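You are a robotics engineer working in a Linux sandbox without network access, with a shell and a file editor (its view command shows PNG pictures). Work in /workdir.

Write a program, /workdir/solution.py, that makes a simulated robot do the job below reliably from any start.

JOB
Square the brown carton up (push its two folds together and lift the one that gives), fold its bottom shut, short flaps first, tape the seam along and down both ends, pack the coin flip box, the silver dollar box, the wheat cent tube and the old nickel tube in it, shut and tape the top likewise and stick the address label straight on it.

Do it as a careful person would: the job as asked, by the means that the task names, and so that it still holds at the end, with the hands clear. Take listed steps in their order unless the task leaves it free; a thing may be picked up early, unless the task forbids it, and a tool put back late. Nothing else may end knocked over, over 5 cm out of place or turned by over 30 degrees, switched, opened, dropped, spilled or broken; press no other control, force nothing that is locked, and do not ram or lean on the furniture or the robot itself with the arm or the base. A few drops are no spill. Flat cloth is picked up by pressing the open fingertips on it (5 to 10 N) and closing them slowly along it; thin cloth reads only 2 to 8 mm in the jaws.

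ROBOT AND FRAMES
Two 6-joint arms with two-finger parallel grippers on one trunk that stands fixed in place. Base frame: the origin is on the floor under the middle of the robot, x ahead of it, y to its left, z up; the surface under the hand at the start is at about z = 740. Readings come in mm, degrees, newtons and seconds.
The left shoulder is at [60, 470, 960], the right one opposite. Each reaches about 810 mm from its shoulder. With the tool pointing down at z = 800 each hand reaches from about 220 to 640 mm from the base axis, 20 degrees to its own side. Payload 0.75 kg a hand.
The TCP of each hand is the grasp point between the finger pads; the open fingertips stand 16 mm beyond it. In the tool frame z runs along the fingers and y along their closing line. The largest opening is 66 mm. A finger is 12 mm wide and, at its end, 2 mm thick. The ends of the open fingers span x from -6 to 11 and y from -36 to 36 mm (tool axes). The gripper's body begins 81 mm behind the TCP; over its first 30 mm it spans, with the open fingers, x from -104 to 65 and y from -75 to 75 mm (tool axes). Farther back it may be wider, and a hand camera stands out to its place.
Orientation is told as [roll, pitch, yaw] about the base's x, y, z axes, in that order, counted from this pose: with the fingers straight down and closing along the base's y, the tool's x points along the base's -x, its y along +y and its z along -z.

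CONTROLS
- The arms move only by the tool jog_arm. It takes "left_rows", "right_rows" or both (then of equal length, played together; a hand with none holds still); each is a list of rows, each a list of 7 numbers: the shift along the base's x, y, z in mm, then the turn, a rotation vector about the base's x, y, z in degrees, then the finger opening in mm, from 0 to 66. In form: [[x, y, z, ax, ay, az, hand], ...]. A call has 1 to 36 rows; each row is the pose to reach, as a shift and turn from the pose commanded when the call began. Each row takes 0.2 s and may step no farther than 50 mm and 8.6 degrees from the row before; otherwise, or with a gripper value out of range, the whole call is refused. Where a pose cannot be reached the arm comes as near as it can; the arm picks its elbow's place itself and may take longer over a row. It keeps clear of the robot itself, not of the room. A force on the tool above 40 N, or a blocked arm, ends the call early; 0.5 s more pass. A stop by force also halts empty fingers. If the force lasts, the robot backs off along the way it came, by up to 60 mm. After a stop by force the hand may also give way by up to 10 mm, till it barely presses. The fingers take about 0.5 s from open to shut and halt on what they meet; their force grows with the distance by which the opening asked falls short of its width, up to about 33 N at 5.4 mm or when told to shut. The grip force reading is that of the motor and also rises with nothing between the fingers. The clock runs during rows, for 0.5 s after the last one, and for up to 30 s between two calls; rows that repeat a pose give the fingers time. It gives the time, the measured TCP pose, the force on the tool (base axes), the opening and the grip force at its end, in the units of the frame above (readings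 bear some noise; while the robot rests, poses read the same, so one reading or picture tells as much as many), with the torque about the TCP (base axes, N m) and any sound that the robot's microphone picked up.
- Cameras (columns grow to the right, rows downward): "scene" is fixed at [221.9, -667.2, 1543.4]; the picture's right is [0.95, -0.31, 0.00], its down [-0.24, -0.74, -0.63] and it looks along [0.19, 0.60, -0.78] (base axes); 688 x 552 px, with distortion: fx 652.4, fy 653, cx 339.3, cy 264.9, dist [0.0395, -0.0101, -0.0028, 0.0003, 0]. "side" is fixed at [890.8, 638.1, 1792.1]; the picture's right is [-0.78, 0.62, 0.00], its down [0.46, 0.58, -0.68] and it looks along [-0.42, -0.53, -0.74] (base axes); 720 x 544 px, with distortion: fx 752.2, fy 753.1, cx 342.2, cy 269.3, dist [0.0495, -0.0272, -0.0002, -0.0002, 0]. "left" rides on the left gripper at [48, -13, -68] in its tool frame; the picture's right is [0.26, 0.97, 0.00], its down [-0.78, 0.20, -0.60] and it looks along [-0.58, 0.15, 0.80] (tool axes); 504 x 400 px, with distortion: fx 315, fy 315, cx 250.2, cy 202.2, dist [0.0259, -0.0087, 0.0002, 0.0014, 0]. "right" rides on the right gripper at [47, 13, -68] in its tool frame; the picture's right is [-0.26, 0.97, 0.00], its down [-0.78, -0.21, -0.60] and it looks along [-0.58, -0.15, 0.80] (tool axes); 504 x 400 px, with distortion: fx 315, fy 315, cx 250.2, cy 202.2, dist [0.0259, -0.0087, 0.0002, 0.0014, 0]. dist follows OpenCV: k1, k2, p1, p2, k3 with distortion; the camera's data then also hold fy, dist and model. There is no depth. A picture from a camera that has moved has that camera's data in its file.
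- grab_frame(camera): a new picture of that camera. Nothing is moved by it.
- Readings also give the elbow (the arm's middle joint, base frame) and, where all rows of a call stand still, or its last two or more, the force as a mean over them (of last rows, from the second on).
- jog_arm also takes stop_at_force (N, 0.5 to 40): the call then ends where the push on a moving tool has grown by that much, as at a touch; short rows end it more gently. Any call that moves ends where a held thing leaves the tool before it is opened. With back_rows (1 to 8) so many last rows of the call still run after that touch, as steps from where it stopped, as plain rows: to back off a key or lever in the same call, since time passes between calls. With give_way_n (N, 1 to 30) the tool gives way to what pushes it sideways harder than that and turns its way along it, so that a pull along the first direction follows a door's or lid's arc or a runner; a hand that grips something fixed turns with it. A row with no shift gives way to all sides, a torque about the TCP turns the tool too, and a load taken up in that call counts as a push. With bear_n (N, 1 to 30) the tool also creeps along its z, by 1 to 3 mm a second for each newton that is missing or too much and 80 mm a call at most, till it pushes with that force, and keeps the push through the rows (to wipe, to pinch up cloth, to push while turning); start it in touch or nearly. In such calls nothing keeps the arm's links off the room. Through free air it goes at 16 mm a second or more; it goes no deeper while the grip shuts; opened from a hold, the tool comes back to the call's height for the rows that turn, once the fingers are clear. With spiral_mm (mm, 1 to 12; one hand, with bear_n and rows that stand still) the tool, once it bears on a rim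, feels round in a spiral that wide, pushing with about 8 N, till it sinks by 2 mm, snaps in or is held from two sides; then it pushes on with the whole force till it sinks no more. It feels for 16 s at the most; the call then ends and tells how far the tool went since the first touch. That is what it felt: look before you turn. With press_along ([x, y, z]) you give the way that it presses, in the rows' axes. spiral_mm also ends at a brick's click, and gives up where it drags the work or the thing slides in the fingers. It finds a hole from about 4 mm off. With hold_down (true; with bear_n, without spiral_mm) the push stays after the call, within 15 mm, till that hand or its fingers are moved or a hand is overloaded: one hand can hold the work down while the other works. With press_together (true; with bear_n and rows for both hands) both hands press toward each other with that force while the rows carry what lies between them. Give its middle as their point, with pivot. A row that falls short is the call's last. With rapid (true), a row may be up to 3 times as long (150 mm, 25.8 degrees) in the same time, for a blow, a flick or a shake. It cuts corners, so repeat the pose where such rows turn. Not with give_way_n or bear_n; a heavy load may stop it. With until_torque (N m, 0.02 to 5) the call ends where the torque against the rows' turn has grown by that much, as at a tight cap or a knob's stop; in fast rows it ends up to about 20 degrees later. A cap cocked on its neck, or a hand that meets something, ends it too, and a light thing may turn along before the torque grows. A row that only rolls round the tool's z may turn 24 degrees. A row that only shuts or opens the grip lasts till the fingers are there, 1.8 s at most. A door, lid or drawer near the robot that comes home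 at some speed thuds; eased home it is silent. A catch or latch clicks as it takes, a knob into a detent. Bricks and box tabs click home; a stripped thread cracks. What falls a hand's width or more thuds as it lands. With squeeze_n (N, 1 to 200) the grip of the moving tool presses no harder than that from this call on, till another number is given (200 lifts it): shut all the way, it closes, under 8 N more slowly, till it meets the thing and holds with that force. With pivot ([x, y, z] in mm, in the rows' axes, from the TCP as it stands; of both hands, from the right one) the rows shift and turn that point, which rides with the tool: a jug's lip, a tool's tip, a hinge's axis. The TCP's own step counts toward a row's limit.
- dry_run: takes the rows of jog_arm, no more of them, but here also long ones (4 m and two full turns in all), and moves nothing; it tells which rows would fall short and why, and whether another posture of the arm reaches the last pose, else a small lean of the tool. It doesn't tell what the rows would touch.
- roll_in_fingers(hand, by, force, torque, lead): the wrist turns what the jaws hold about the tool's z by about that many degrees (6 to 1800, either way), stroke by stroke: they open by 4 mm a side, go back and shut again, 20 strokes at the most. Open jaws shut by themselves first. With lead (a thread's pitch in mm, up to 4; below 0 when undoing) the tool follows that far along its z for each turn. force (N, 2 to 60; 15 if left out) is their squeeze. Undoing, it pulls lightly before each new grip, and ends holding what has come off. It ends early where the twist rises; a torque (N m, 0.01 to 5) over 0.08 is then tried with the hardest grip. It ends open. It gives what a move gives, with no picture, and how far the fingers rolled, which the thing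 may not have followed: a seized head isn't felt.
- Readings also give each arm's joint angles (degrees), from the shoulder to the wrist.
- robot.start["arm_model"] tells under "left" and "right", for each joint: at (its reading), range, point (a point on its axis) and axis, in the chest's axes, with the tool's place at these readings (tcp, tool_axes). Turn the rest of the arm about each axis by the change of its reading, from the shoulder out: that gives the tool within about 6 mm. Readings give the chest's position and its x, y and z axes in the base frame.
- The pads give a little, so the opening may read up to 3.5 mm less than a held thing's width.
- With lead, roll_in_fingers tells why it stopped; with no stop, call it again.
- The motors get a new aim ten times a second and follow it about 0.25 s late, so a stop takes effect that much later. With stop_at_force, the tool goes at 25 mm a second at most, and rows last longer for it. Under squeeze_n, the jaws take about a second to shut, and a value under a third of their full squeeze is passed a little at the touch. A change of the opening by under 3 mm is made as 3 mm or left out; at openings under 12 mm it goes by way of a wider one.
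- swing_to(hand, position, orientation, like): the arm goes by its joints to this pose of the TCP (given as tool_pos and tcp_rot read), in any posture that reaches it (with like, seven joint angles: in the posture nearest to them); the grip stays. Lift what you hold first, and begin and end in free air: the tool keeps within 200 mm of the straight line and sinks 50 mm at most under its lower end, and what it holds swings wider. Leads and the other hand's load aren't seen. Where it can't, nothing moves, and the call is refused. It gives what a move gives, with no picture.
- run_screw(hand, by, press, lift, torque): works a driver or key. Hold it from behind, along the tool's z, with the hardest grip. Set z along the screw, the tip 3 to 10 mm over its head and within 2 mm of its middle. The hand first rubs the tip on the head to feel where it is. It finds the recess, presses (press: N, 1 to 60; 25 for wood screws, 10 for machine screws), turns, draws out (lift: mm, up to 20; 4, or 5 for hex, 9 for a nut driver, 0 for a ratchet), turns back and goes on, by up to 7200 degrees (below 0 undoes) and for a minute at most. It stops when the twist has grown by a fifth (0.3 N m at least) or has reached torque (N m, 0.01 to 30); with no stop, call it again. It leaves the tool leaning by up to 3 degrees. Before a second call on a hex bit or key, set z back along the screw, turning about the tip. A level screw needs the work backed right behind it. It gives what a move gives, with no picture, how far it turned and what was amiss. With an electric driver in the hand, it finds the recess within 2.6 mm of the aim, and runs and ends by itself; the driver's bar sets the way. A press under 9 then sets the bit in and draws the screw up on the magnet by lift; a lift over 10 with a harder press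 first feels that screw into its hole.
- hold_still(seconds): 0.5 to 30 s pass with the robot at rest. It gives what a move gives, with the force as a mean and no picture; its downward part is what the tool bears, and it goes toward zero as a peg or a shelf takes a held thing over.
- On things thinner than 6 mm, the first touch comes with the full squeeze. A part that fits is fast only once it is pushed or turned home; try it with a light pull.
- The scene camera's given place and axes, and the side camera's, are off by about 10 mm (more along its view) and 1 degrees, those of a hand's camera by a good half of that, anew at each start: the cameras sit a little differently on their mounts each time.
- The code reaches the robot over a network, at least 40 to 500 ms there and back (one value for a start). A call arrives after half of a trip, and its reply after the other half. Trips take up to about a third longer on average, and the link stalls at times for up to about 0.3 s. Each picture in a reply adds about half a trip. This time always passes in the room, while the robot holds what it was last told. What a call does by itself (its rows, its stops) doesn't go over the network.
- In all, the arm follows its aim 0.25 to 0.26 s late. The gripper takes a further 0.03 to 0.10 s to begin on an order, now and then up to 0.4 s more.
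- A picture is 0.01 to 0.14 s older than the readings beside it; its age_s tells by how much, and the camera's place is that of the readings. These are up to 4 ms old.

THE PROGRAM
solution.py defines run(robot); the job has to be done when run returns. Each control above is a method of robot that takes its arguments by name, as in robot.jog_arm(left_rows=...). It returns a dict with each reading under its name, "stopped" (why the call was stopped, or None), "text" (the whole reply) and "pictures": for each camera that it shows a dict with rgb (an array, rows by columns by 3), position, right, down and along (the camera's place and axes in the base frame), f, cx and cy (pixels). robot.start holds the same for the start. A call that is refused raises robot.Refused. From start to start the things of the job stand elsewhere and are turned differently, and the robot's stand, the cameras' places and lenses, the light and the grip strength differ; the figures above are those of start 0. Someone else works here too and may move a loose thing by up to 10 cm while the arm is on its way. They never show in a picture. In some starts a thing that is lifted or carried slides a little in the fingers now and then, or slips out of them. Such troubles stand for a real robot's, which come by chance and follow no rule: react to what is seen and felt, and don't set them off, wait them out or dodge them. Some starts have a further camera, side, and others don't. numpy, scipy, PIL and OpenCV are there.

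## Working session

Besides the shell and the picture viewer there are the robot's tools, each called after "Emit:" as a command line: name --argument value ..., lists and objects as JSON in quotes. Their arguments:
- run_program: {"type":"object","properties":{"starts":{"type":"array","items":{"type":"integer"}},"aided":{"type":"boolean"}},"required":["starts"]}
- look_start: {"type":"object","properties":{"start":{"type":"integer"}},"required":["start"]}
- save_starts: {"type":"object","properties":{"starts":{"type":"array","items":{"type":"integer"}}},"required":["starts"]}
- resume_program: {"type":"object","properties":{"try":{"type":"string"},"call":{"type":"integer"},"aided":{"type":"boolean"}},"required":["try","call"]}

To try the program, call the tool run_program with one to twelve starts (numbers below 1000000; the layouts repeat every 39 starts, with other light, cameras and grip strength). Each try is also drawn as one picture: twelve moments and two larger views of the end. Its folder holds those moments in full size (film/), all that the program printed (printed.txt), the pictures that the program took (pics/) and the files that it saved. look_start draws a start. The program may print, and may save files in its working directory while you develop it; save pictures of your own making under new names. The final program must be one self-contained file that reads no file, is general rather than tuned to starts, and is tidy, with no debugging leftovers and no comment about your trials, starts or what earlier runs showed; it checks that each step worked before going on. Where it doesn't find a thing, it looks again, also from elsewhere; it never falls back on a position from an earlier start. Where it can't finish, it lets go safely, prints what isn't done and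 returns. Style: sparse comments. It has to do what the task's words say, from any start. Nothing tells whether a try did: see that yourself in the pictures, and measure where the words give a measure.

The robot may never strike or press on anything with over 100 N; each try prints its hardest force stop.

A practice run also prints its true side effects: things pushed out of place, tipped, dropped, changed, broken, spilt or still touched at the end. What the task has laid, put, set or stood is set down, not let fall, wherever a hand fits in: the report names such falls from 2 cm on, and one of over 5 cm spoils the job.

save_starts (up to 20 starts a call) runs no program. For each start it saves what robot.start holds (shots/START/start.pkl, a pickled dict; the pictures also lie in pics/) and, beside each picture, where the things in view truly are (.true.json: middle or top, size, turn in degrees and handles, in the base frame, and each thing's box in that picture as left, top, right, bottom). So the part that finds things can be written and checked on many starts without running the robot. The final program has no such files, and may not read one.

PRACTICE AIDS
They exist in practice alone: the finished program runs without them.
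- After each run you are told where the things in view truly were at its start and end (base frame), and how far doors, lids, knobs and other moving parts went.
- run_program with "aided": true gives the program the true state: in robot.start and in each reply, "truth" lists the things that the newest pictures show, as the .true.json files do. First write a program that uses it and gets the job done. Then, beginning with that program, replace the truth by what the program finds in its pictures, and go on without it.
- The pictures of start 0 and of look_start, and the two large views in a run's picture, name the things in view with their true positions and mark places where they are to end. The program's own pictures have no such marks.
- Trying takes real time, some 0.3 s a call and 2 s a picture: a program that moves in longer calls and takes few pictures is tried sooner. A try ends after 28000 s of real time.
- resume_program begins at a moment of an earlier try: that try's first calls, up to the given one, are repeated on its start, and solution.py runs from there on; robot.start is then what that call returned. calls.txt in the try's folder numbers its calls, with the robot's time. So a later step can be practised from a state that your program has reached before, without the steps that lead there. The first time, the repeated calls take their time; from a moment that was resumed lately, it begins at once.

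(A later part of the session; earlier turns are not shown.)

```bash
cd /workdir; cat src/a_base.py
```

```text
"""Makes up the carton, packs it, tapes it shut and labels it. Units: mm, degrees, newtons."""
from collections import namedtuple
from contextlib import suppress

import cv2
import numpy as np
from scipy.spatial.transform import Rotation

TABLE = 740.0
DEG = np.pi / 180
X, Y, Z = np.eye(3)
NONE = np.zeros(3)


class Failed(Exception):
    """A step did not come off."""


class Slipped(Failed):
    """What a hand held has left it."""


# ---------------------------------------------------------------- geometry

def vec(*values):
    return np.array(values, float)


def norm(v):
    return np.linalg.norm(v, axis=-1)


def unit(v):
    return v / norm(v)[..., None]


def sin(a):
    return np.sin(a * DEG)


def cos(a):
    return np.cos(a * DEG)


def wrap(a, period=360):
    return (a + period / 2) % period - period / 2


def heading(azimuth):
    return vec(cos(azimuth), sin(azimuth), 0)


def azimuth_of(v):
    return np.arctan2(v[1], v[0]) / DEG


def level(p, z=0.0):
    return vec(p[0], p[1], z)


def about(axis, angle):
    """Rotation about the x (0), y (1) or z (2) axis; the angle may be an array."""
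    i, j = (axis + 1) % 3, (axis + 2) % 3
    R = np.zeros(np.shape(angle) + (3, 3))
    R[..., axis, axis] = 1
    R[..., i, i] = R[..., j, j] = cos(angle)
    R[..., j, i] = sin(angle)
    R[..., i, j] = -sin(angle)
    return R


def turned(v):
    return Rotation.from_rotvec(v, degrees=True).as_matrix()


def turn_of(R):
    return Rotation.from_matrix(R).as_rotvec(degrees=True)


def pointing(z, y):
    """Tool axes with the fingers along z, closing along y."""
    z = unit(z)
    y = unit(y - z * (z @ y))
    return np.stack([np.cross(y, z), y, z], 1)


def leaning(azimuth, tilt, spin=0):
    """Tool axes with the fingers tilted from straight down toward an azimuth."""
    return about(2, azimuth) @ about(1, 180 - tilt) @ about(2, spin)


Block = namedtuple('Block', 'centre axes half')


def block(foot, azimuth, size):
    """An upright cuboid, given by the middle of its underside."""
    return Block(foot + size[2] / 2 * Z, about(2, azimuth), vec(*size) / 2)


# ---------------------------------------------------------------- arms

DOWN = leaning(0, 0)
OPEN = 66.0
TIP = vec(-5, 0, 16)
RANGES = np.array([(-175, 175), (-104, 70), (20, 178), (-175, 175), (6, 126), (-175, 175)], float)
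UPPER_ARM, FOREARM, HAND = vec(60, 0, 300), 300.0, 200.0
SAG = vec(.13, .13, .1, .65, .42, 1.8)  # degrees for each N m of the arm's own weight
GIVE = vec(.76, .21, .21, .9, .43, 2)  # degrees for each N m that the tool is to exert
MOST_GIVE = 6.5  # degrees at the shoulder; much more counts as a blocked arm
STICTION = vec(.07, .14, .1, .12, .14, .18)
PARKED = {'left': vec(-8, -9, 89, -3, 85, 70), 'right': vec(-17, -27, 116, 13, 70, -110)}
FINGER_BALLS = 10
NOTHING = np.zeros((0, 4))

# A pose of the tool with its opening and the force (or force and torque) that it is to exert.
Way = namedtuple('Way', 'p R width push', defaults=(None, NONE))


def touch(point, R, width=0, push=NONE, tip=TIP):
    return Way(point - R @ tip, R, width, push)


def leading_tip(R):
    """The higher corner of the shut fingers' end, which goes ahead when they lean."""
    return vec(1 + 6 * np.sign(R[2, 0]), 0, 16)


def shifted(way, by, **changes):
    return way._replace(p=way.p + by, **changes)


def wrench(push):
    return np.r_[push, np.zeros(6 - len(push))]


def slack(q):
    """Degrees left to the nearest joint limit or singular posture."""
    if q is None:
        return -99.0
    return min((q - RANGES[:, 0]).min(), (RANGES[:, 1] - q).min())


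class Arm:
    def __init__(self, name, side, reply):
        self.name, self.side = name, side
        self.shoulder = vec(60, 470 * side, 960)
        self.mirror = vec(-side, 1, 1, -side, 1, -side)
        self.offset = np.zeros(6)  # true less read joint angles
        self.held, self.grasped = NOTHING, 0  # balls round what is carried, in tool axes, and its width
        self.width = OPEN
        self.idle = True  # free to make room for the other arm
        self.take(reply)
        self.rest_here()

    def take(self, reply):
        self.opening = reply[self.name + '_width']
        self.read_pose = (vec(*reply[self.name + '_tool_pos']),
                          Rotation.from_euler('xyz', reply[self.name + '_tcp_rot'], degrees=True).as_matrix() @ DOWN)
        q = np.delete(reply[self.name + '_joint angles'], 2) * self.mirror
        finer = self.solve(*self.read_pose)
        self.read = finer if finer is not None and abs(finer - q).max() < 0.4 else q

    def rest_here(self):
        self.sense, self.trim, self.push = np.zeros((3, 6))
        self.goal, self.sent = self.q, self.aim(self.q, self.sense, self.push)
        self.in_step = False  # whether the commanded pose is known exactly

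    @property
    def q(self):
        return self.read + self.offset

    @property
    def pose(self):
        return self.links(self.q)[:2]

    @property
    def way(self):
        return Way(*self.links(self.goal)[:2], self.width, self.push)

    @property
    def tip(self):
        p, R = self.pose
        return p + R @ leading_tip(R)

    def links(self, q):
        """Tool point, tool axes, elbow, wrist and joint axes for one or many postures."""
        R, axes = np.eye(3), []
        for joint, axis in enumerate((2, 1, 1, 2, 1, 2)):
            R = R @ about(axis, q[..., joint])
            axes.append(R[..., axis])
            if joint == 1:
                elbow = self.shoulder + R @ UPPER_ARM
        wrist = elbow + FOREARM * axes[3]
        return wrist + HAND * axes[5], R, elbow, wrist, np.array(axes)

    def solve(self, p, R):
        w = p - HAND * R[:, 2] - self.shoulder
        upper, crank = norm(UPPER_ARM), np.arctan2(UPPER_ARM[0], UPPER_ARM[2]) / DEG
        c = (w @ w - upper ** 2 - FOREARM ** 2) / (2 * upper * FOREARM)
        if abs(c) > 1:
            return None
        elbow = np.arccos(c) / DEG
        rise = (np.arctan2(norm(w[:2]), w[2]) - np.arctan2(FOREARM * sin(elbow), upper + FOREARM * c)) / DEG
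        M = (about(2, azimuth_of(w)) @ about(1, rise + elbow)).T @ R
        return vec(azimuth_of(w), rise - crank, elbow + crank, azimuth_of(M[:, 2]),
                   np.arccos(np.clip(M[2, 2], -1, 1)) / DEG, azimuth_of(vec(-M[2, 0], M[2, 1])))

    def weight(self, q):
        """Torques of the arm's own weight on its joints."""
        _, R, elbow, wrist, axes = self.links(q)
        pivots = np.array([self.shoulder] * 2 + [elbow] + [wrist] * 3)
        masses = ((1, .8, self.shoulder + .68 * (elbow - self.shoulder)), (2, .8, elbow + .35 * (wrist - elbow)),
                  (3, .12, elbow + .85 * (wrist - elbow)), (4, .3, wrist + 40 * R[:, 2]),
                  (5, .75, wrist + R @ vec(-12, 0, 100)))
        return sum((np.arange(6) <= joint) * (np.cross(at - pivots, -9.81e-3 * kg * Z) * axes).sum(1)
                   for joint, kg, at in masses)

    def aim(self, q, sense, push):
        """What to command so that the soft, sticky joints come to q while the tool exerts a push."""
        p, _, elbow, wrist, axes = self.links(q)
        exerted = (np.cross(axes, p - np.array([self.shoulder] * 2 + [elbow] + [wrist] * 3)) @ push[:3]
                   + axes @ push[3:]) / 1000
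        weight = self.weight(q)
        friction = STICTION + .07 * abs(weight) * vec(0, 1, 1, 0, 0, 0)
        given = GIVE * exerted / max(1, abs(GIVE * exerted)[0] / MOST_GIVE)
        return q + self.trim - self.offset - SAG * weight + given + sense * friction

    def balls(self, q, width, loaded=True):
        """Centres and radii of balls that cover the fingers, the hand, its load and the arm."""
        fingers = [(x, s * (width / 2 + y), z, r) for s in (-1, 1) for x, y, z, r in
                   ((1, 1, 10, 7), (2, 3, -5, 11), (1, 6, -25, 18), (-14, 10, -52, 18), (16, 10, -52, 18))]
        body = [(0, s * (width / 2 + 14), -74, 22) for s in (-1, 1)]
        body += [(x, y, -97, 21) for x in (-10, 10) for y in (-60, -30, 0, 30, 60)]
        body += [(-13, 0, -125, 32), (-86, -6, -125, 30), (-86, 6, -125, 30), (-55, 0, -132, 22),
                 (53, -13 * self.side, -92, 16), (0, 0, -160, 36), (0, 0, -200, 38)]
        local = np.vstack([fingers, body, self.held[:None if loaded else 0]])
        p, R, elbow, wrist, _ = self.links(q)
        along = vec(0, .2, .4, .6, .8)[:, None]
        centres = [p[..., None, :] + local[:, :3] @ np.swapaxes(R, -1, -2),
                   elbow[..., None, :] + along * (wrist - elbow)[..., None, :],
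                   self.shoulder + (along + .1) * (elbow - self.shoulder)[..., None, :]]
        return np.concatenate(centres, -2), np.r_[local[:, 3], 52, 46, 40, 36, 38, [44] * 5]


class Rig:
    """Both arms, and the blocks that they have to keep clear of."""

    def __init__(self, robot):
        self.robot = robot
        self.left, self.right = Arm('left', 1, robot.start), Arm('right', -1, robot.start)
        self.arms = (self.left, self.right)
        self.heard = ''
        self.chance = np.random.default_rng(0)
        self.things = {'table': [block(vec(600, 0, TABLE - 200), 0, (1200, 2400, 200))],
                       'room': [block(vec(-50, 0, 635), 0, (450, 1300, 200)),
                                block(vec(400, -1000, 600), 0, (1600, 360, 1200))]}

    def call(self, control, **arguments):
        try:
            reply = getattr(self.robot, control)(**arguments)
        except self.robot.Refused as refusal:
            raise Failed(f'{control} was refused: {refusal}')
        if 'left_tool_pos' in reply:
            for arm in self.arms:
                arm.take(reply)
        self.heard += reply.get('heard') or ''
        return reply

    def other(self, arm):
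        return self.right if arm is self.left else self.left

    def gaps(self, points, ignore=()):
        """Signed distance from each point to the nearest thing."""
        centre, axes, half = map(np.array, zip(*[b for name, blocks in self.things.items() if name not in ignore
                                                 for b in blocks]))
        local = (points @ np.hstack(axes)).reshape(points.shape[:-1] + (-1, 3)) - (centre[:, None] @ axes)[:, 0]
        d = abs(local) - half
        return (norm(np.maximum(d, 0)) + np.minimum(d.max(-1), 0)).min(-1)

    def room(self, arm, postures, width, ignore=(), fingers=True, alone=False):
        """Least distance from the arm to anything else, for each posture."""
        centres, radii = arm.balls(postures, width)
        free = (self.gaps(centres, ignore) - radii)[:, 0 if fingers else FINGER_BALLS:-5].min(1)
        return free if alone else np.minimum(free, self.apart(arm, postures) - 20)

    def apart(self, arm, postures):
        """Least distance to the other arm, for each posture."""
        other = self.other(arm)
        (centres, radii), (theirs, sizes) = arm.balls(postures, arm.width), other.balls(other.goal, other.width)
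        return (norm(centres[..., None, :] - theirs) - sizes - radii[:, None]).min((1, 2))

    def ease(self, arm, ways, ignore=('carton',), fingers=False, held=NOTHING):
        """How comfortably a run of poses can be taken: 1 with room to spare, under 0 not at all."""
        postures = [arm.solve(w.p, w.R) for w in ways]
        least = min(slack(q) for q in postures)
        if least < 0:
            return max(least / 20 - 0.5, -1)
        postures = np.array(postures)
        whirl = max((abs(a - b).max() - norm(turn_of(v.R @ w.R.T)) for a, b, v, w in zip(postures, postures[1:], ways, ways[1:])), default=0)
        if whirl > 100:
            return -1.0
        kept, arm.held = arm.held, held
        room = self.room(arm, postures, max(w.width or 0 for w in ways), ignore, fingers, alone=True).min()
        arm.held = kept
        return min(1, least / 10, (postures[:, 2].min() - 22) / 25, room / 20, (110 - whirl) / 40)

    def route(self, arm, target):
        """Postures to pass through on a free way to the target."""
        ends = np.array([arm.goal, target])
        at_ends = self.room(arm, ends, arm.width) - 2

        def spare(stops):
            legs = zip([arm.goal] + stops, stops + [target])
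            q = np.vstack([np.linspace(a, b, int(abs(a - b)[:3].max() / 2 + abs(a - b)[3:].max() / 6) + 2)
                           for a, b in legs])
            gone = np.r_[0, np.cumsum(norm(np.diff(arm.links(q)[0], axis=0)))]
            wanted = np.minimum(25, np.minimum(at_ends[0] + gone / 4, at_ends[1] + (gone[-1] - gone) / 4))
            return (self.room(arm, q, arm.width) - wanted).min()

        def raised(q, by):
            p, R = arm.links(q)[:2]
            return arm.solve(p + by * Z, R)

        tries = [[]] + [[raised(ends.mean(0), by)] for by in (60, 130)]
        tries += [[raised(arm.goal, a), raised(target, b)] for a in (50, 120) for b in (50, 120)]
        best, most = [], -np.inf
        for n in range(700):
            if n < len(tries):
                stops = tries[n]
            else:
                base = best if len(best) == 2 and n % 2 else np.linspace(*ends, 4)[1:3] - vec(0, 20, 0, 0, 0, 0)
                spread = vec(12, 12, 15, 30, 20, 40) * self.chance.uniform(0.2, 1.3)
                stops = [q + spread * self.chance.normal(size=6) for q in base]
            if all(slack(q) > 0 for q in stops):
                margin = spare(stops)
                if margin > most:
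                    best, most = stops, margin
                if margin >= 0:
                    break
        if most < -15:
            raise Failed(f'no free way for the {arm.name} arm')
        return best + [target]

    def travel(self, arm, way, rest=0):
        """Goes to a pose through free air."""
        target = way if isinstance(way, np.ndarray) else arm.solve(way.p, way.R)
        if slack(target) < 0:
            raise Failed(f'the {arm.name} arm cannot reach that far')
        if self.other(arm).idle and self.apart(arm, target[None]) < 100:
            self.park(self.other(arm))
        arm.trim = np.zeros(6)
        self.play({arm: self.joint_steps(arm, self.route(arm, target))}, rest)
        if not arm.in_step or norm(arm.pose[0] - arm.way.p) > 9 or abs(arm.q - arm.goal).max() > 20:
            self.swing(arm, arm.goal)

    def park(self, *arms):
        for arm in arms or self.arms:
            if abs(arm.goal - PARKED[arm.name]).max() > 1:
                self.travel(arm, PARKED[arm.name], rest=2)
            arm.idle = True

    def joint_steps(self, arm, stops):
        steps = []
        for a, b in zip([arm.goal] + stops, stops):
            p, R = arm.links(np.linspace(a, b, 21))[:2]
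            turn = norm(turn_of(R[1:] @ np.swapaxes(R[:-1], 1, 2))).max()
            n = int(max(abs(a - b).max() / 8, 20 * turn / 7, 20 * norm(np.diff(p, axis=0)).max() / 35)) + 1
            steps += [(q, arm.width, np.zeros(6)) for q in np.linspace(a, b, n + 1)[1:]]
        return steps

    def move(self, arm, *ways, **options):
        self.move_both({arm: ways}, **options)

    def move_both(self, runs, step=25, turn=6, rest=1, **options):
        """Goes in straight lines from pose to pose, the arms in step with each other."""
        steps = {arm: [] for arm in runs}
        at = {arm: arm.way for arm in runs}
        for ways in zip(*runs.values()):
            to = {arm: Way(w.p, w.R, at[arm].width if w.width is None else w.width, wrench(w.push))
                  for arm, w in zip(runs, ways)}
            n = int(max(max(norm(b.p - a.p) / step, norm(turn_of(b.R @ a.R.T)) / turn, norm((b.push - a.push)[:3]) / 3)
                        for a, b in zip(at.values(), to.values())) + 0.999) or 1
            for arm in runs:
                a, b = at[arm], to[arm]
                for k in np.arange(1, n + 1) / n:
                    q = arm.solve(a.p + k * (b.p - a.p), turned(k * turn_of(b.R @ a.R.T)) @ a.R)
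                    if slack(q) < -3 or abs(q - (steps[arm][-1][0] if steps[arm] else arm.goal)).max() > 90:
                        raise Failed(f'the {arm.name} arm cannot follow that line')
                    steps[arm].append((q, b.width, a.push + k * (b.push - a.push)))
            at = to
        self.play(steps, rest, **options)

    def grip(self, arm, width, **options):
        self.move(arm, arm.way._replace(width=width), rest=2, **options)
        return arm.opening

    def play(self, steps, rest=0, **options):
        """Sends rows of (posture, opening, push), split so that none is too long."""
        count = max(map(len, steps.values())) + rest
        last = {arm: (arm.goal, arm.sense, arm.sent) for arm in steps}
        rows = []
        for i in range(count):
            row, parts = {}, 1
            for arm, run in steps.items():
                q, width, push = run[min(i, len(run) - 1)]
                sense = np.clip(last[arm][1] + (q - last[arm][0]) / 0.15, -1, 1)
                row[arm] = (q, sense, arm.aim(q, sense, push), width, push)
                p, R = arm.links(np.array([last[arm][2], row[arm][2]]))[:2]
                longest = max(norm(p[1] - p[0]) / 45, norm(turn_of(R[1] @ R[0].T)) / 8, abs(q - last[arm][0]).max() / 12)
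                parts = max(parts, int(longest) + 1)
            for k in np.arange(1, parts + 1) / parts:
                rows.append({arm: (*r[:2], last[arm][2] + k * (r[2] - last[arm][2]), *r[3:]) for arm, r in row.items()})
            last = row
        for first in range(0, len(rows), 36):
            batch = rows[first:first + 36]
            arguments = {}
            for arm in steps:
                p, R = arm.links(np.array([arm.sent] + [row[arm][2] for row in batch]))[:2]
                widths = [row[arm][3] for row in batch]
                arguments[arm.name + '_rows'] = np.c_[p[1:] - p[0], turn_of(R[1:] @ R[0].T), widths].tolist()
            resting = {arm: arm.read for arm in self.arms if arm not in steps}
            reply = self.call('jog_arm', **arguments, **options)
            for arm in steps:
                arm.goal, arm.sense, arm.sent, arm.width, arm.push = batch[-1][arm]
                arm.idle = False
            try:
                self.check(reply, list(steps))
            finally:
                for arm in resting if reply['stopped'] else ():
                    self.press_on(arm, resting[arm])

    def press_on(self, arm, read):
        """A stop of one arm also sets the other one's command back to where that stood."""
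        arm.sent, arm.in_step = read, False
        if arm.push.any():
            self.play({arm: [(arm.goal, arm.width, arm.push)]}, rest=1)

    def check(self, reply, arms):
        """Raises if a move was stopped or fell short, or if a hand has lost its load."""
        stopped = reply['stopped'] or ''
        for arm in arms if 'out of reach' in reply['text'] else ():
            arm.in_step = False
        short = 'out of reach' in reply['text'] and any(norm(arm.pose[0] - arm.way.p) > 15 for arm in arms)
        emptied = [arm for arm in arms if len(arm.held) and (arm.opening < arm.grasped / 2 - 2
                                                              or 'left the tool' in stopped and arm.name in stopped)]
        for arm in arms if stopped or short else ():
            arm.rest_here()
            if arm.opening > arm.width + 5 and not len(arm.held):
                arm.width = arm.opening
        for arm in emptied:
            arm.held = NOTHING
        if emptied:
            raise Slipped('the load has slipped out of the fingers')
        if stopped or short:
            raise Failed(stopped or 'the arm fell short of its way')

    def swing(self, arm, q):
        """A short move by the joints, after which the commanded pose is known exactly."""
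        sense, push = np.sign(q - arm.goal), np.zeros(6)
        sent = arm.aim(q, sense, push)
        p, R = arm.links(sent)[:2]
        self.call('swing_to', hand=arm.name, position=p.tolist(), like=np.insert(sent * arm.mirror, 2, 0).tolist(),
                  orientation=Rotation.from_matrix(R @ DOWN).as_euler('xyz', degrees=True).tolist())
        arm.goal, arm.sense, arm.sent, arm.push, arm.in_step = q, sense, sent, push, True

    def settle(self, arm):
        """Takes out what is left between the wanted and the measured pose."""
        for _ in range(3):
            p, R = arm.pose
            if norm(p - arm.way.p) < 2.5 and norm(turn_of(R @ arm.way.R.T)) < 1.5:
                return
            short = arm.goal - arm.q
            arm.trim = np.clip(arm.trim + 0.7 * short, -2, 2)
            arm.sense = np.clip(arm.sense + short / 0.3, -1, 1)
            self.play({arm: [(arm.goal, arm.width, arm.push)]}, rest=1)
```

```bash
cd /workdir; cat tools/shots.py; cat tools/ws.py; ls runs/111_start145/pics | tail -40 | tr '\n' ' '; python3 tools/shots.py 111_start145 204 206 208 210
```

```text
"""shots.py run n1 n2 ...: montage of logged pictures"""
import sys; sys.path.insert(0,'/workdir/dev')
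import os; os.chdir('/tmp')
from dev import *
ims=[]
for arg in sys.argv[1:]:
    if 'start' in arg: S=shots_of('/workdir/runs/'+arg); continue
    n,*crop=arg.split(':'); d=min(S,key=lambda d:abs(d['n']-int(n))); im=cv2.imdecode(d['rgb'],1)
    if crop: x,y,w=map(int,crop[0].split(',')); im=im[y:y+w*4//5,x:x+w]
    im=cv2.resize(im,(500,400),interpolation=cv2.INTER_CUBIC); cv2.putText(im,f"{d['n']} {d['name']}",(4,14),0,.5,(255,255,0),1); ims.append(im)
while len(ims)%3: ims.append(0*ims[0])
cv2.imwrite('/workdir/v/a.jpg',np.vstack([np.hstack(ims[i:i+3]) for i in range(0,len(ims),3)])[...,::-1])
"""ws.py run pattern [x y w]: montage of watch pictures"""
import sys,glob,cv2,numpy as np
fs=sorted(glob.glob(f'/workdir/runs/{sys.argv[1]}/w_{sys.argv[2]}.jpg'))[:15]; ims=[]
for f in fs:
    im=cv2.imread(f)
    if sys.argv[3:]: x,y,w=map(int,sys.argv[3:6]); im=im[y:y+w*4//5,x:x+w]
    im=cv2.resize(im,(400,320),interpolation=cv2.INTER_CUBIC); cv2.putText(im,f.split('w_')[-1][:-4],(4,14),0,.5,(0,255,255),1); ims.append(im)
while len(ims)%3: ims.append(0*ims[0])
cv2.imwrite('/workdir/v/a.jpg',np.vstack([np.hstack(ims[i:i+3]) for i in range(0,len(ims),3)]))
242_right.json 242_right.png 244_right.json 244_right.png 245_scene.json 245_scene.png 246_side.json 246_side.png 249_right.json 249_right.png 251_right.json 251_right.png 252_scene.json 252_scene.png 253_side.json 253_side.png 257_right.json 257_right.png 259_right.json 259_right.png 260_scene.json 260_scene.png 261_side.json 261_side.png 263_right.json 263_right.png 265_right.json 265_right.png 266_scene.json 266_scene.png 267_side.json 267_side.png 270_right.json 270_right.png 272_right.json 272_right.png 273_scene.json 273_scene.png 274_side.json 274_side.png 
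```

```bash
cd /workdir; cat src/d_ways.py src/e_plan.py
```

```text
# ---------------------------------------------------------------- the hands' ways

class Flap:
    """A flap of the standing carton; its angle is 0 when it stands up and 90 when it is shut."""

    def __init__(self, hinge, inward, angle):
        self.hinge, self.inward, self.angle = hinge, inward, angle

    def out(self, angle):
        return Z * cos(angle) + self.inward * sin(angle)

    def back(self, angle, radius):
        return self.hinge + radius * self.out(angle) - 1.75 * self.out(angle + 90)


class Box:
    """The standing carton: x, y, azimuth of its left end, shear, and the left, right, near and far flap's angles."""

    def __init__(self, pose, height):
        self.pose, self.height = np.array(pose, float), height
        x, y, self.azimuth, self.shear = pose[:4]
        self.rim = vec(x, y, height)
        self.along, self.across = heading(self.azimuth), heading(self.azimuth - 90)
        end, side = heading(self.azimuth + 90 - self.shear), 75 * heading(self.azimuth - self.shear)
        self.left = Flap(self.rim + 110 * self.along - 4 * Z, -end, pose[4])
        self.right = Flap(self.rim - 110 * self.along - 4 * Z, end, pose[5])
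        self.near = Flap(self.rim - side, self.across, pose[6])
        self.far = Flap(self.rim + side, -self.across, pose[7])

    def at(self, along, across=0, up=0):
        return self.rim + along * self.along + across * self.across + up * Z

    def sheared(self, shear):
        """The carton with another shear and its near wall where it is."""
        return Box(np.r_[(self.near.hinge + 75 * heading(self.azimuth - shear))[:2], self.azimuth, shear, self.pose[4:]], self.height)

    @property
    def block(self):
        top = self.height + 3 + 75 * max(0, cos(self.pose[4:]).max())
        return block(level(self.rim, TABLE), self.azimuth, (226, 156, top - TABLE))


def looking(arm, target, distance, azimuth, dip):
    """Where the hand's camera sees a point beyond its fingertips."""
    R = leaning(azimuth, 68 - dip)
    return Way(target - R @ (distance * vec(-.38, .1 * arm.side, .92) + vec(47.5, -13 * arm.side, -68)), R)


def dragging_ways(point, shift, facing, force):
    return [touch(point + by, leaning(facing, 10), OPEN, push) for by, push in (
        (90 * Z, NONE), (8 * Z, NONE), (NONE, -force * Z), (shift + 4 * unit(shift), force * (0.4 * unit(shift) - Z)),
        (shift, NONE), (shift + 90 * Z, NONE))]


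def fold_leans(azimuth):
    """Leans of the left hand on the table that bring a corner of its fingertips level with the middle of the fold.

    Their flat ends stand across the fold, since they would jam in it lengthwise."""
    def misfit(lean):
        corners = lattice((-6, 6), (-2, 2), [0]) @ leaning(*lean).T
        return abs(corners[np.argmax(corners @ heading(azimuth)), 2] - corners[:, 2].min() - 3.6)

    leans = [min(((azimuth + turn, tilt, turn + back + askew) for askew in range(-48, 49, 3)), key=misfit)
             for back, most in ((0, 30), (-180, 45)) for turn in range(0, most + 1, 15) for tilt in (18, 24, 30, 36)]
    return [lean for lean in leans if misfit(lean) < 0.4]


def opening_ways(left_fold, crease, azimuth, lean):
    """Left and right ways that raise the right fold about the crease under it, and bend the carton past square."""
    a = heading(azimuth)

    def ray(angle):
        return a * cos(angle) + Z * sin(angle)

    def right(angle, push):
        return touch(crease + 150 * ray(angle), leaning(azimuth + 180, 20 - angle / 3.5), 0, push)

    def left(point, tilt, push):
        R = leaning(lean[0], max(tilt, lean[1]), lean[2])
        return touch(point, R, 0, push, leading_tip(R))

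    ways = [(left(left_fold, 0, 0.75 * force * a - 8 * Z), right(angle, -force * a))
            for angle, force in ((2, 10), (10, 22), (18, 22), (30, 12), (45, 4), (55, 3))]
    for lift, angle, tilt in ((0, 55, 18), (6, 58, 22), (13, 62, 27), (18, 72, 35), (20, 80, 42), (20, 88, 48),
                              (35, 88, 51), (54, 88, 53), (35, 88, 50), (20, 86, 48), (10, 82, 42), (2, 78, 38)):
        fold = left_fold + 220 * (a - ray(-lift))
        together = 2.5 * unit(crease + 150 * ray(angle) - fold)
        ways.append((left(fold, tilt, together + 0.4 * Z), right(angle, -together)))
    for by_left, by_right in ((3 * Z - 15 * a, 15 * Z + 10 * a), (90 * Z - 40 * a, 50 * Z + 30 * a)):
        ways.append((shifted(ways[17][0], by_left, push=NONE), shifted(ways[17][1], by_right, push=NONE)))
    return [list(run) for run in zip(*ways)]


def standing_ways(pose, box, twist):
    """Ways to pinch the lying carton by its uppermost bottom flap, and to stand it on its top flaps at a place."""
    x, y, azimuth, shear = pose
    t = heading(azimuth + 90)
    R = pointing(heading(azimuth + 90 + twist), -Z)
    p = vec(x, y, TABLE + 2) + 150 * (heading(azimuth) * cos(shear) + Z * sin(shear)) - 100 * t
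    before = Way(p - 25 * R[:, 2] - 22 * t + 7 * Z, turned(-25 * heading(azimuth + twist)) @ R, 44)
    reach = [shifted(before, 70 * Z), before, Way(p, R, 44)]
    end = box.near.hinge + 52 * Z
    spin = (box.azimuth - azimuth) % 360 - 360
    middle = end + 30 * t + 85 * Z

    def carried(point, pitch, turn):
        return Way(point, about(2, turn) @ turned(-pitch * heading(azimuth)) @ R, 0, 0.9 * Z)

    carry = [carried(p + 55 * Z + k * (middle - p - 55 * Z) + 48 * sin(180 * k) * Z, 90 * k, 0) for k in np.linspace(0, 1, 7)]
    carry += [carried(0.5 * (middle + end) + 42 * Z, 90, spin / 2), carried(end + 75 * Z, 90, spin)]
    return reach, carry + [carried(end + 25 * Z, 90, spin), carried(end, 90, spin)._replace(push=NONE)]


def short_fold_ways(box, flap):
    """Ways to pinch a short flap, and to bend it in, first pinched and then under one fingertip.

    The pushes point down, so that the light carton is pressed on the table and not shoved along it."""
    side, aside = np.sign(flap.inward @ box.along), 15 * box.across

    def axes(angle):
        return pointing(-flap.out(angle), side * flap.out(angle + 90))

    def push(angle):
        return 9.5 * (0.15 * cos(angle) * flap.inward - Z) / (sin(angle) + 0.15 * cos(angle) ** 2)

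    def pinched(angle, radius, width, force=NONE):
        return Way(flap.hinge + aside + radius * flap.out(angle), axes(angle), width, force)

    def pressed(angle, tilt, width, lean=0):
        R = turned(-lean * box.along) @ axes(tilt)
        return touch(flap.back(angle, 44) + aside, R, width, push(angle), tip=vec(0, -side * width / 2, 16))

    start = min(flap.angle, 41)
    bend = [pinched(a, 60, 0, -3 * Z + (push(45) + 3 * Z) * np.clip((a - 25) / 20, 0, 1))
            for a in np.linspace(start, 45, int((45 - start) / 4) + 2)[1:]]
    bend += [pressed(*row) for row in ((47, 43, 13), (49, 41, 16), (51, 39, 20), (54, 34, 25), (57, 29, 30),
                                       (60, 24, 35), (63, 19, 40), (68, 15, 44), (73, 11, 44, 2), (78, 7, 44, 4),
                                       (83, 3, 44, 6), (88, 0, 44, 8))]
    bend += [pressed(a, 0, 44, 10) for a in (93, 99, 104, 110, 115, 115)]
    away = pressed(90, 0, 44, 10)._replace(push=NONE)
    return [pinched(start, 110, 48), pinched(start, 60, 48)], bend + [away, shifted(away, 85 * Z)]


def crease_ways(box, flap):
    """Ways to straddle a short wall, to squeeze its flap against it so that the crease sets, and to let go."""
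    R = turned(-10 * box.along) @ pointing(-Z, flap.inward * np.sign(flap.inward @ box.along))

    def at(inward, up, width, force=0):
        return Way(flap.hinge + 15 * box.across + inward * flap.inward + up * Z - 16 * R[:, 2], R, width, -force * Z)

    return ([at(10, 100, 60), at(10, 25, 60), at(10, -5, 60, 3), at(10, -28, 60, 6)],
            [at(8, -28, width, 6) for width in (50, 40, 32, 26, 20)], [at(8, -28, 50, 4), at(8, 0, 50), at(8, 94, 50)])


def corner(box, flap, angle, width=0, push=NONE, back=0):
    """The left hand at the left corner of a long flap."""
    tilt = 50 if box.height > UPRIGHT else 40
    z = -box.along * sin(tilt) - flap.out(angle) * cos(tilt)
    return Way(flap.hinge + 77 * box.along + 61 * flap.out(angle) - back * z,
               pointing(z, np.cross(box.along, flap.out(angle))), width, push)


def near_flap_ways(box):
    """The left hand bends the near flap half way, and the right one takes over and presses it shut."""
    flap, R = box.near, leaning(box.azimuth - 90, 20)

    def pressed(angle, share=1):
        return touch(flap.back(angle, 50) - 45 * box.along, R, 0, -share * 8 / sin(angle) * Z)

    start = min(flap.angle, 45)
    return ([corner(box, flap, start, 36, back=back) for back in (80, 0)],
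            [corner(box, flap, a, 0, -5 * Z) for a in np.linspace(start, 50, int((50 - start) / 5) + 2)[1:]],
            [shifted(pressed(50, 0), 90 * Z), pressed(40, 0), pressed(50, 0.5), pressed(52)],
            [corner(box, flap, 50, 25, back=back) for back in (0, 0, 0, 70)], [pressed(a) for a in range(55, 91, 5)])


def far_flap_ways(box):
    """The left hand bends the far flap shut and ends with a fingertip on each side of the seam."""
    flap = box.far

    def pressed(angle, tilt, width):
        level_hand = corner(box, flap, 0)
        tip = level_hand.p + level_hand.R @ vec(7, 0, 16) - flap.hinge
        R = corner(box, flap, tilt).R
        side = np.sign(R[:, 1] @ flap.out(tilt + 90))
        return touch(flap.back(angle, tip[2]) + (tip @ box.along) * box.along, R, width,
                     -400 / tip[2] / sin(angle) * Z, tip=vec(7, -side * width / 2, 16))

    start = min(flap.angle, 50)
    bend = [corner(box, flap, a, 0, -3 * Z + (pressed(55, 55, 0).push + 3 * Z) * np.clip((a - 35) / 20, 0, 1))
            for a in np.linspace(start, 55, int((55 - start) / 5) + 2)[1:]]
    bend += [pressed(55 + i, 55 - 5 * i, max(13, 6 + 6 * i)) for i in range(1, 8)]
    bend += [pressed(65 + 5 * i, max(0, 15 - 4 * i), 50) for i in range(6)]
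    return [corner(box, flap, start, 36, back=back) for back in (80, 0)], bend + [bend[-1]._replace(push=-18 * Z)]


def side_hold_ways(box, hold, along, turn):
    """The left hand goes from the seam to the far flap, out of the roller's way."""
    R = leaning(box.azimuth + turn, 55 if box.height > UPRIGHT else 42)
    on = touch(box.at(along, 60, 2), R, 13, tip=vec(7, 0, 16))
    return [hold._replace(push=NONE), Way(hold.p + 25 * Z + 15 * box.along, R=hold.R, width=30),
            shifted(on, 35 * Z + 20 * box.along), shifted(on, 10 * Z), on._replace(push=-18 * Z)]


GUN_WEIGHT = 3.8 * Z
GUN_DIP = 46  # held level, the gun would sag by an amount that depends on the grip
DIPPED = gun_grip(vec(0, GUN_DIP))
GUN_READY = vec(-15, -4, 105, 0, 79, 0)


def gun_grasp(pose, twist):
    return Way(level(pose, 769) + about(2, pose[2]) @ GUN_GRIP.p, about(2, pose[2] + twist) @ GUN_GRIP.R, 50)


def gun_lifting_ways(grasp, back):
    """Ways on which the gun is drawn back and then, with its nose on the table, swivels in the rising fingers."""
    nose = vec(192, 0, -27)
    arc = nose - about(1, np.linspace(0, GUN_DIP - 3, 5)) @ nose - back * X
    return [shifted(grasp, x * grasp.R[:, 0] + z * Z, width=0, push=0.7 * GUN_WEIGHT)
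            for x, _, z in [NONE, *arc, arc[-1] + 60 * Z]]


def gun_balls(grip):
    points = np.vstack([circle(vec(128, 24, 0), 28, 6)[:, 0], [(185, 0, 0), (222, -22, 0), (-35, 0, 0)]])
    return np.c_[(points - grip.p) @ grip.R, [32] * 6 + [28, 28, 20]]


def tape_ways(box, grip, lean=0):
    """Runs of the gun: to the right end, on it, up on the seam, along it, on to the left end, down it, the cut, away."""
    def roller(along, up, angle, ahead=0, below=0):
        u = box.along * cos(angle) + Z * sin(angle)
        G = np.stack([u, np.cross(u, box.across), -box.across], 1) @ about(1, lean)
        lever, force = G @ (ROLLER - grip.p), ahead * box.along - below * Z
        torque = np.cross(lever, force) + np.cross(G @ (vec(100, 18, 0) - grip.p), GUN_WEIGHT)
        return Way(box.at(along, 0, up + 2) - lever, G @ grip.R, 0, np.r_[force + GUN_WEIGHT, torque])

    return [[roller(*row) for row in run] for run in (
        ((-170, 55, -55), (-155, -35, -45)),
        ((-126, -35, -45), (-123, -35, -45, 7)),
        ((-123, -35, -45, 7), (-123, -35, -45, 7), (-123, -15, -45, 7), (-123, 5, -45, 7, -1), (-123, 15, -45, 3, -2),
         (-119, 24, -52), (-105, 24, -66), (-105, 12, -66), (-105, 11, -66, 0, 6)),
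        ((-105, 11, -66, 0, 6), (-60, 11, -68, 1, 6), (20, 11, -70, 1, 6)),
        ((60, 11, -85, 1, 6), (100, 11, -105, 1, 6), (108, 12, -110, 1, 5), (118, 16, -115, 0, 2), (132, 12, -130),
         (132, 0, -153), (122, -1, -153), (115, 2, -153, -6)),
        ((115, 2, -153, -6), (115, 2, -153, -6), (115, -28, -153, -6)),
        ((115, -38, -150, -6), (115, -38, -146, -6), (117, -38, -127, -4.5), (140, -38, -125)),
        ((170, -38, -130), (190, 10, -120), (160, 90, -100), (-60, 90, -70)))]


def clasping_ways(box, path):
    """Left and right ways with the fingertips at the end walls: across, above the table, force and gap for each."""
    def tip(end, R, across, up, force=13, gap=0):
        return touch(box.at(end * (112 + gap), across, TABLE + up - box.height), R, 0,
                     -end * force * box.along + 0.45 * Z * (force > 0))

    x, z = path[0][:2]
    a, b = path[-1][:2]
    path = [(x, z + 125, 0, 40), (x, z, 0, 30), (x, z, 0, 0), path[0], *path, (a, b, 0, 0), (a, b, 0, 30), (a, b + 125, 0, 50)]
    return [[tip(end, leaning(box.azimuth + turn, 60), *row) for row in path] for end, turn in ((1, 150), (-1, -35))]


def sliding_ways(box):
    return clasping_ways(box, [(0, box.height - TABLE - 20, 9)] * 3)


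def flip_ways(box, quarters=0):
    """Clasped off its middle, the carton swings over as it is lifted, and is rolled on about the edge that it lands on."""
    _, x, z = about(0, -90 * quarters) @ vec(0, -35, 9) + (86, 76)[quarters % 2] * Z
    landing = [(137 * sin(a) - 85, 137 * cos(a) - 3, min(13, 17 - a / 7)) for a in range(-5, 56, 5)]
    return clasping_ways(box, [(x, z), (-10, 140), (-10, 190), (-90, 190), *landing, (34, 74, 8)])


def good_grasp(pose, azimuth, tilt):
    """A grasp on a good (x, y, azimuth, height, size), the fingers leaning along it with their tips past its middle."""
    R, size = leaning(azimuth, tilt), pose[4:]
    tips = vec(pose[0], pose[1], pose[3] + max(size[2] - 22 + tilt / 4, 7)) + size[0] * tilt / 160 * heading(azimuth)
    return touch(tips, R, min(OPEN, size[1] + 18), tip=vec(0, 0, 16))


def hovering(grasp):
    """A pose above a grasp from which the hand's camera sees the good."""
    return shifted(grasp, 100 * (Z - level(grasp.R[:, 2])))


def packing_way(box, size, along, base):
    """The right hand with a good at its place in the carton, leaning so that it fits between the flaps."""
    R = turned(along / 4 * box.across) @ leaning(box.azimuth - 90, 25)
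    tips = box.at(along, 40, TABLE + 6 + base + max(size[2] - 16, 7) + abs(along) / 7 - box.height)
    return touch(tips, R, 0, Z, tip=vec(0, 0, 16))


LABEL_ACROSS = -24


def label_way(point, azimuth, dip, twist, width):
    """The left hand with its jaws above and below the edge of the label, twisted about their closing line."""
    R = pointing(heading(azimuth) * cos(dip) - Z * sin(dip), Z) @ about(1, twist)
    return touch(point, R, width, tip=vec(1, 0, 0))


def peeling_ways(feeder, twist):
    """Runs of the left hand: to the feeder, round the label's free end, shut on it, and up with it."""
    return [[label_way(level(feeder, TABLE + 75 + up) + (inward - 57) * heading(feeder[2]), feeder[2], 30, twist, width)
             for inward, up, width in run] for run in (((-55, 70, 36),), ((-44, 8, 36), (3, 6, 36)), ((3, 10, 20), (3, 14, 0)),
                                                       ((3, 33, 0), (3, 78, 0), (-34, 138, 0)))]


def labelling_ways(box, dip, twist):
    """The label hangs from the left hand, meets the carton with its free end, and is laid down from there."""
    return [label_way(box.at(along - 57, LABEL_ACROSS, up + 2), box.azimuth + 180, dip, twist, width) for along, up, width in (
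        (75, 125, 0), (75, 86, 0), (90, 66, 0), (100, 45, 0), (105, 25, 0), (105, 25, 14), (130, 30, 14), (170, 80, 14))]


def dab_ways(box, along, across, force=8):
    on = touch(box.at(along, across, 2), leaning(box.azimuth - 90, 20), 0)
    return [shifted(on, 15 * Z), on, on._replace(push=-force * Z)]
# ---------------------------------------------------------------- where to work

def strain(eases):
    """Cost of a choice, from how comfortable each of its parts is."""
    return sum((1 - ease) ** 2 + 3 * (ease < 0) for ease in eases)


def cheapest(choices, parts, bias=lambda choice: 0):
    """The choice of least strain and bias, and the ease of its tightest part."""
    best, least, tightest = None, np.inf, -1
    for choice in sorted(choices, key=bias):
        cost, eases = bias(choice), []
        if cost >= least:
            break
        for ease in parts(choice):
            eases.append(min(ease, 1))
            cost += strain(eases[-1:])
            if cost >= least:
                break
        else:
            best, least, tightest = choice, cost, min(eases)
    return best, tightest


def upright_flaps(place, height):
    return Box(np.r_[place[:3], 90, 0, 0, 0, 0], height)


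def shut(box):
    return Box(np.r_[box.pose[:4], 90, 90, 90, 90], box.height)


def sheet_outline(pose):
    return level(pose, TABLE + 4) + outline((-185, 185), (-123, 123), 0, 30)[:, 0] @ about(2, pose[2]).T


class Planner(Rig):
    """Knows where things are, and chooses where and how the arms can work among them."""

    def __init__(self, robot):
        super().__init__(robot)
        self.places = {}

    def put(self, name, pose):
        self.places[name] = pose
        foot, turn = level(pose, TABLE), about(2, pose[2])
        if name == 'leaflet':
            axes = turn @ about(1, 30)
            self.things[name] = [Block(foot + axes @ vec(70, 0, 140), axes, vec(70, 212, 170))]
        elif name in GOODS:
            self.things[name] = [block(level(pose, pose[3]), pose[2], pose[4:])]
        elif name in FOOTPRINTS:
            self.things[name] = [block(foot + turn @ vec(x, y, 0), pose[2], size) for x, y, size in FOOTPRINTS[name]]

    def footing(self, points):
        """How far points lie behind the table's front edge."""
        edge = self.places['table edge']
        return (points - level(edge)) @ heading(edge[2])

    def closing_eases(self, box):
        left, right = self.arms
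        around = box.at(0, 0, TABLE + 4 - box.height) + outline((-113, 113), (-78, 78), 0, 40)[:, 0] @ about(2, box.azimuth).T
        yield self.gaps(around, ('table', 'carton')).min() / 25
        yield min(self.footing(box.at(65, -75)) / 15, self.footing(box.at(110, -75)) / 50 + 1)
        pinch, bend, meet, _, press = near_flap_ways(box)
        yield self.ease(left, pinch + bend[-1:])
        pinch, bend = far_flap_ways(box)
        yield self.ease(left, pinch + bend[::5] + side_hold_ways(box, bend[-1], 70, 140)[::2])
        yield self.ease(right, meet[::2] + press[-1:])
        for flap in (box.left, box.right):
            pinch, bend = short_fold_ways(box, flap)
            yield self.ease(right, pinch + bend[4::6] + crease_ways(box, flap)[0][::3])
        yield self.taping_ease(box, DIPPED, 0)

    def taping_ease(self, box, grip, lean):
        runs = tape_ways(box, grip, lean)
        return self.ease(self.right, runs[0] + runs[2][::3] + runs[3][2:] + runs[4][:6] + runs[7], ('carton', 'gun'), held=gun_balls(grip))

    def taping(self, box, grip):
        """Runs of the gun, which leans a little where the arm cannot hold it upright."""
        lean, ease = cheapest(range(-12, 13, 2), lambda c: [self.taping_ease(box, grip, c)], lambda c: abs(c) / 12)
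        if ease < 0:
            raise Failed('the tape gun cannot be led along the seam')
        return tape_ways(box, grip, lean)

    def flipping_eases(self, box):
        swept = np.array([box.at(end, -215, TABLE + 50 - box.height) for end in (-110, 110)])
        yield self.gaps(swept, ('table', 'carton')).min() / 80 + 0.7
        yield self.footing(box.at(30, -85)) / 15
        for arm, ways in zip(self.arms, flip_ways(box)):
            yield self.ease(arm, ways[::3])

    def clasping(self, here, there):
        """For each arm the first of those ways, with the hand turned as far as it needs, and the rest of these."""
        def run(side, twist):
            return [touch(way.p + way.R @ TIP, about(2, twist) @ way.R, 0, way.push) for way in here[side][:5]] + there[side][5:]

        return {arm: run(side, cheapest(range(-40, 41, 10), lambda twist: [self.ease(arm, run(side, twist)[:6])],
                                        lambda twist: abs(twist) / 50)[0]) for side, arm in enumerate(self.arms)}

    def side_hold(self, box, hold):
        choice = cheapest(lattice((60, 72, 84), (140, 144, 148, 152)), lambda c: [self.ease(self.left, side_hold_ways(box, hold, *c))],
                          lambda c: c[0] / 200 + c[1] / 20)[0]
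        return side_hold_ways(box, hold, *choice)

    def gun_ways(self, pose):
        """The grasp on the gun, twisted a little where the wrist cannot roll far enough, and the ways up from it."""
        def ways(twist, back):
            return gun_grasp(pose, twist), gun_lifting_ways(gun_grasp(pose, twist), back)

        def parts(choice):
            grasp, lifting = ways(*choice)
            yield self.ease(self.right, [grasp, lifting[1], lifting[-1]], ignore=['gun'])

        return ways(*cheapest(lattice(range(-12, 13, 2), (0, 30, 60, 90)), parts, lambda c: abs(c[0]) / 14 + c[1] / 200)[0])

    def peeling(self):
        """How the left hand is twisted for taking the label."""
        def parts(twist):
            yield self.ease(self.left, sum(peeling_ways(self.places['feeder'], twist), []), ignore=('feeder', 'carton'))

        return cheapest(range(-48, 49, 6), parts, lambda twist: abs(twist) / 50)[0]

    def labelling(self, box, twist):
        return cheapest((40, 35, 45, 30, 50), lambda dip: [self.ease(self.left, labelling_ways(box, dip, twist))],
                        lambda dip: abs(dip - 40) / 200)

    def work_place(self):
        """Where the carton is to stand: x, y and the azimuth of its left end."""
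        def parts(place):
            high, low = upright_flaps(place, UPSIDE_DOWN), upright_flaps(place, UPRIGHT)
            yield from self.closing_eases(high)
            yield from self.flipping_eases(high)
            yield from self.closing_eases(low)
            yield self.labelling(low, twist)[1]
            self.things['carton'] = [low.block]
            for name in GOODS:
                if norm(self.places[name][:2] - low.at(110)[:2]) < 200:
                    yield max(self.grasp(arm, name, self.places[name])[1] for arm in self.arms)

        kept, twist = self.things['carton'], self.peeling()
        best = cheapest(lattice(range(368, 490, 15), range(-231, -70, 15), range(112, 139, 5)), parts,
                        lambda place: norm((place - vec(428, -156, 122)) / vec(300, 300, 60)))
        self.things['carton'] = kept
        return best

    def squaring(self, pose, leans=None):
        """How the left hand leans for squaring the flat carton where it lies, and the ease of that."""
        a = heading(pose[2])
        fold = level(pose, TABLE + 3) - 193 * a

        def parts(lean):
            for arm, ways in zip(self.arms, opening_ways(fold, fold + 228 * a, pose[2], lean)):
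                ways = [shifted(ways[0], (6 - 8 * arm.side) * a)] + ways[3:7:3] + ways[9:14] + ways[-3:]
                yield self.ease(arm, ways)
                yield self.ease(arm, ways[:-3], ignore=('carton', 'table'), fingers=True) + 0.25
                yield self.ease(arm, ways[-3:], ignore=('carton', 'table'), fingers=True) / 2 + 0.5

        return cheapest(leans or fold_leans(pose[2]), parts, lambda lean: abs(lean[0] - pose[2] - 12) / 100 + lean[1] / 100)

    def standing_up(self, pose, place):
        """How the right hand is turned for standing the carton up, and the ease of that."""
        def parts(twist):
            reach, carry = standing_ways(pose, upright_flaps(place, UPSIDE_DOWN), twist)
            yield self.ease(self.right, reach + carry)

        return cheapest(range(-30, 46, 15), parts, lambda twist: abs(twist) / 150)

    def squaring_place(self, pose, place):
        """Where to slide the flat carton so that both hands can square it and the right one can stand it up."""
        def parts(to):
            on_the_way = np.array([sheet_outline(pose + k * (to - pose)) for k in np.linspace(0, 1, 5)])
            free = self.gaps(on_the_way, ('table', 'carton')).min(1)
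            if norm(to - pose):
                yield min(free[-1] / 20, free[-1] / 2, (free.min() - min(0, free[0]) + 3) / 10)
            a, t = heading(to[2]), heading(to[2] + 90)
            yield min(self.footing(level(to) + end * a - 25 * t) for end in (-195, 195)) / 25
            yield self.squaring(to, leans)[1]
            yield self.standing_up(np.r_[(level(to) - 75 * a)[:2], to[2], 88], place)[1]

        leans, shifts = fold_leans(pose[2]), lattice(range(-165, 61, 15), range(-150, 181, 15), [0])
        return cheapest(pose + shifts, parts, lambda to: norm(to - pose) / 600 + 0.25 * (norm(to - pose) > 0))

    def grasp(self, arm, name, pose, tilts=None):
        """Azimuth and tilt for a grasp on a good, and its ease; the right hand leans as it must in the carton."""
        size, ignore = pose[4:], (name, 'table', 'board')
        tilts = tilts or ((0, 12, 24, 36) if arm is self.left else (25,))

        def parts(choice):
            way = good_grasp(pose, *choice)
            yield self.ease(arm, [way, shifted(way, 90 * Z), hovering(way)], ignore=[name])
            fingers = way.p + lattice([-4, 6], vec(-1, 1) * (way.width / 2 + 3), [14, -10]) @ way.R.T
            yield self.gaps(fingers, ignore).min() / 6

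        turns = range(0, 360, 90 if abs(size[0] - size[1]) < 3 else 180)
        return cheapest([(pose[2] + turn, tilt) for turn in turns for tilt in tilts], parts,
                        lambda choice: choice[1] / 150)

    def handover_place(self, name, tilt):
        """Where the left hand can set a good down for the right one."""
        board, size = self.places['board'], self.places[name][4:]

        def pose_at(spot):
            inside = (abs((level(spot) - level(board)) @ about(2, board[2]))[:2] < (110, 85)).all()
            return np.r_[spot, TABLE + 8 * inside, size]

        def parts(spot):
            pose = pose_at(spot)
            rim = level(pose, pose[3] + 5) + outline(size[0] * vec(-.5, .5), size[1] * vec(-.5, .5), 0, 20)[:, 0] @ about(2, pose[2]).T
            yield min(self.footing(rim).min() / 15, self.gaps(rim, ('table', 'board', name)).min() / 18)
            beyond = (abs((rim - level(board)) @ about(2, board[2]))[:, :2] - (110, 85)).max(1)
            yield 1 - beyond.max() / 10 if pose[3] > TABLE else beyond.min() / 12
            yield self.grasp(self.right, name, pose)[1]
            yield self.grasp(self.left, name, pose, [tilt])[1]

        spot, ease = cheapest(lattice(range(240, 520, 20), range(-80, 200, 20), range(20, 121, 20)), parts,
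                              lambda spot: norm((spot - vec(320, 50, 66)) / vec(900, 900, 300)))
        return pose_at(spot), ease


FOOTPRINTS = {'gun': ((9, 0, (128, 24, 45)), (128, 24, (110, 72, 58)), (128, 24, (72, 110, 58)), (210, -15, (74, 62, 56))),
              'feeder': ((14, 0, (142, 120, 76)),), 'board': ((0, 0, (220, 170, 8)),),
              'carton': ((0, 0, (370, 246, 14)),)}
```

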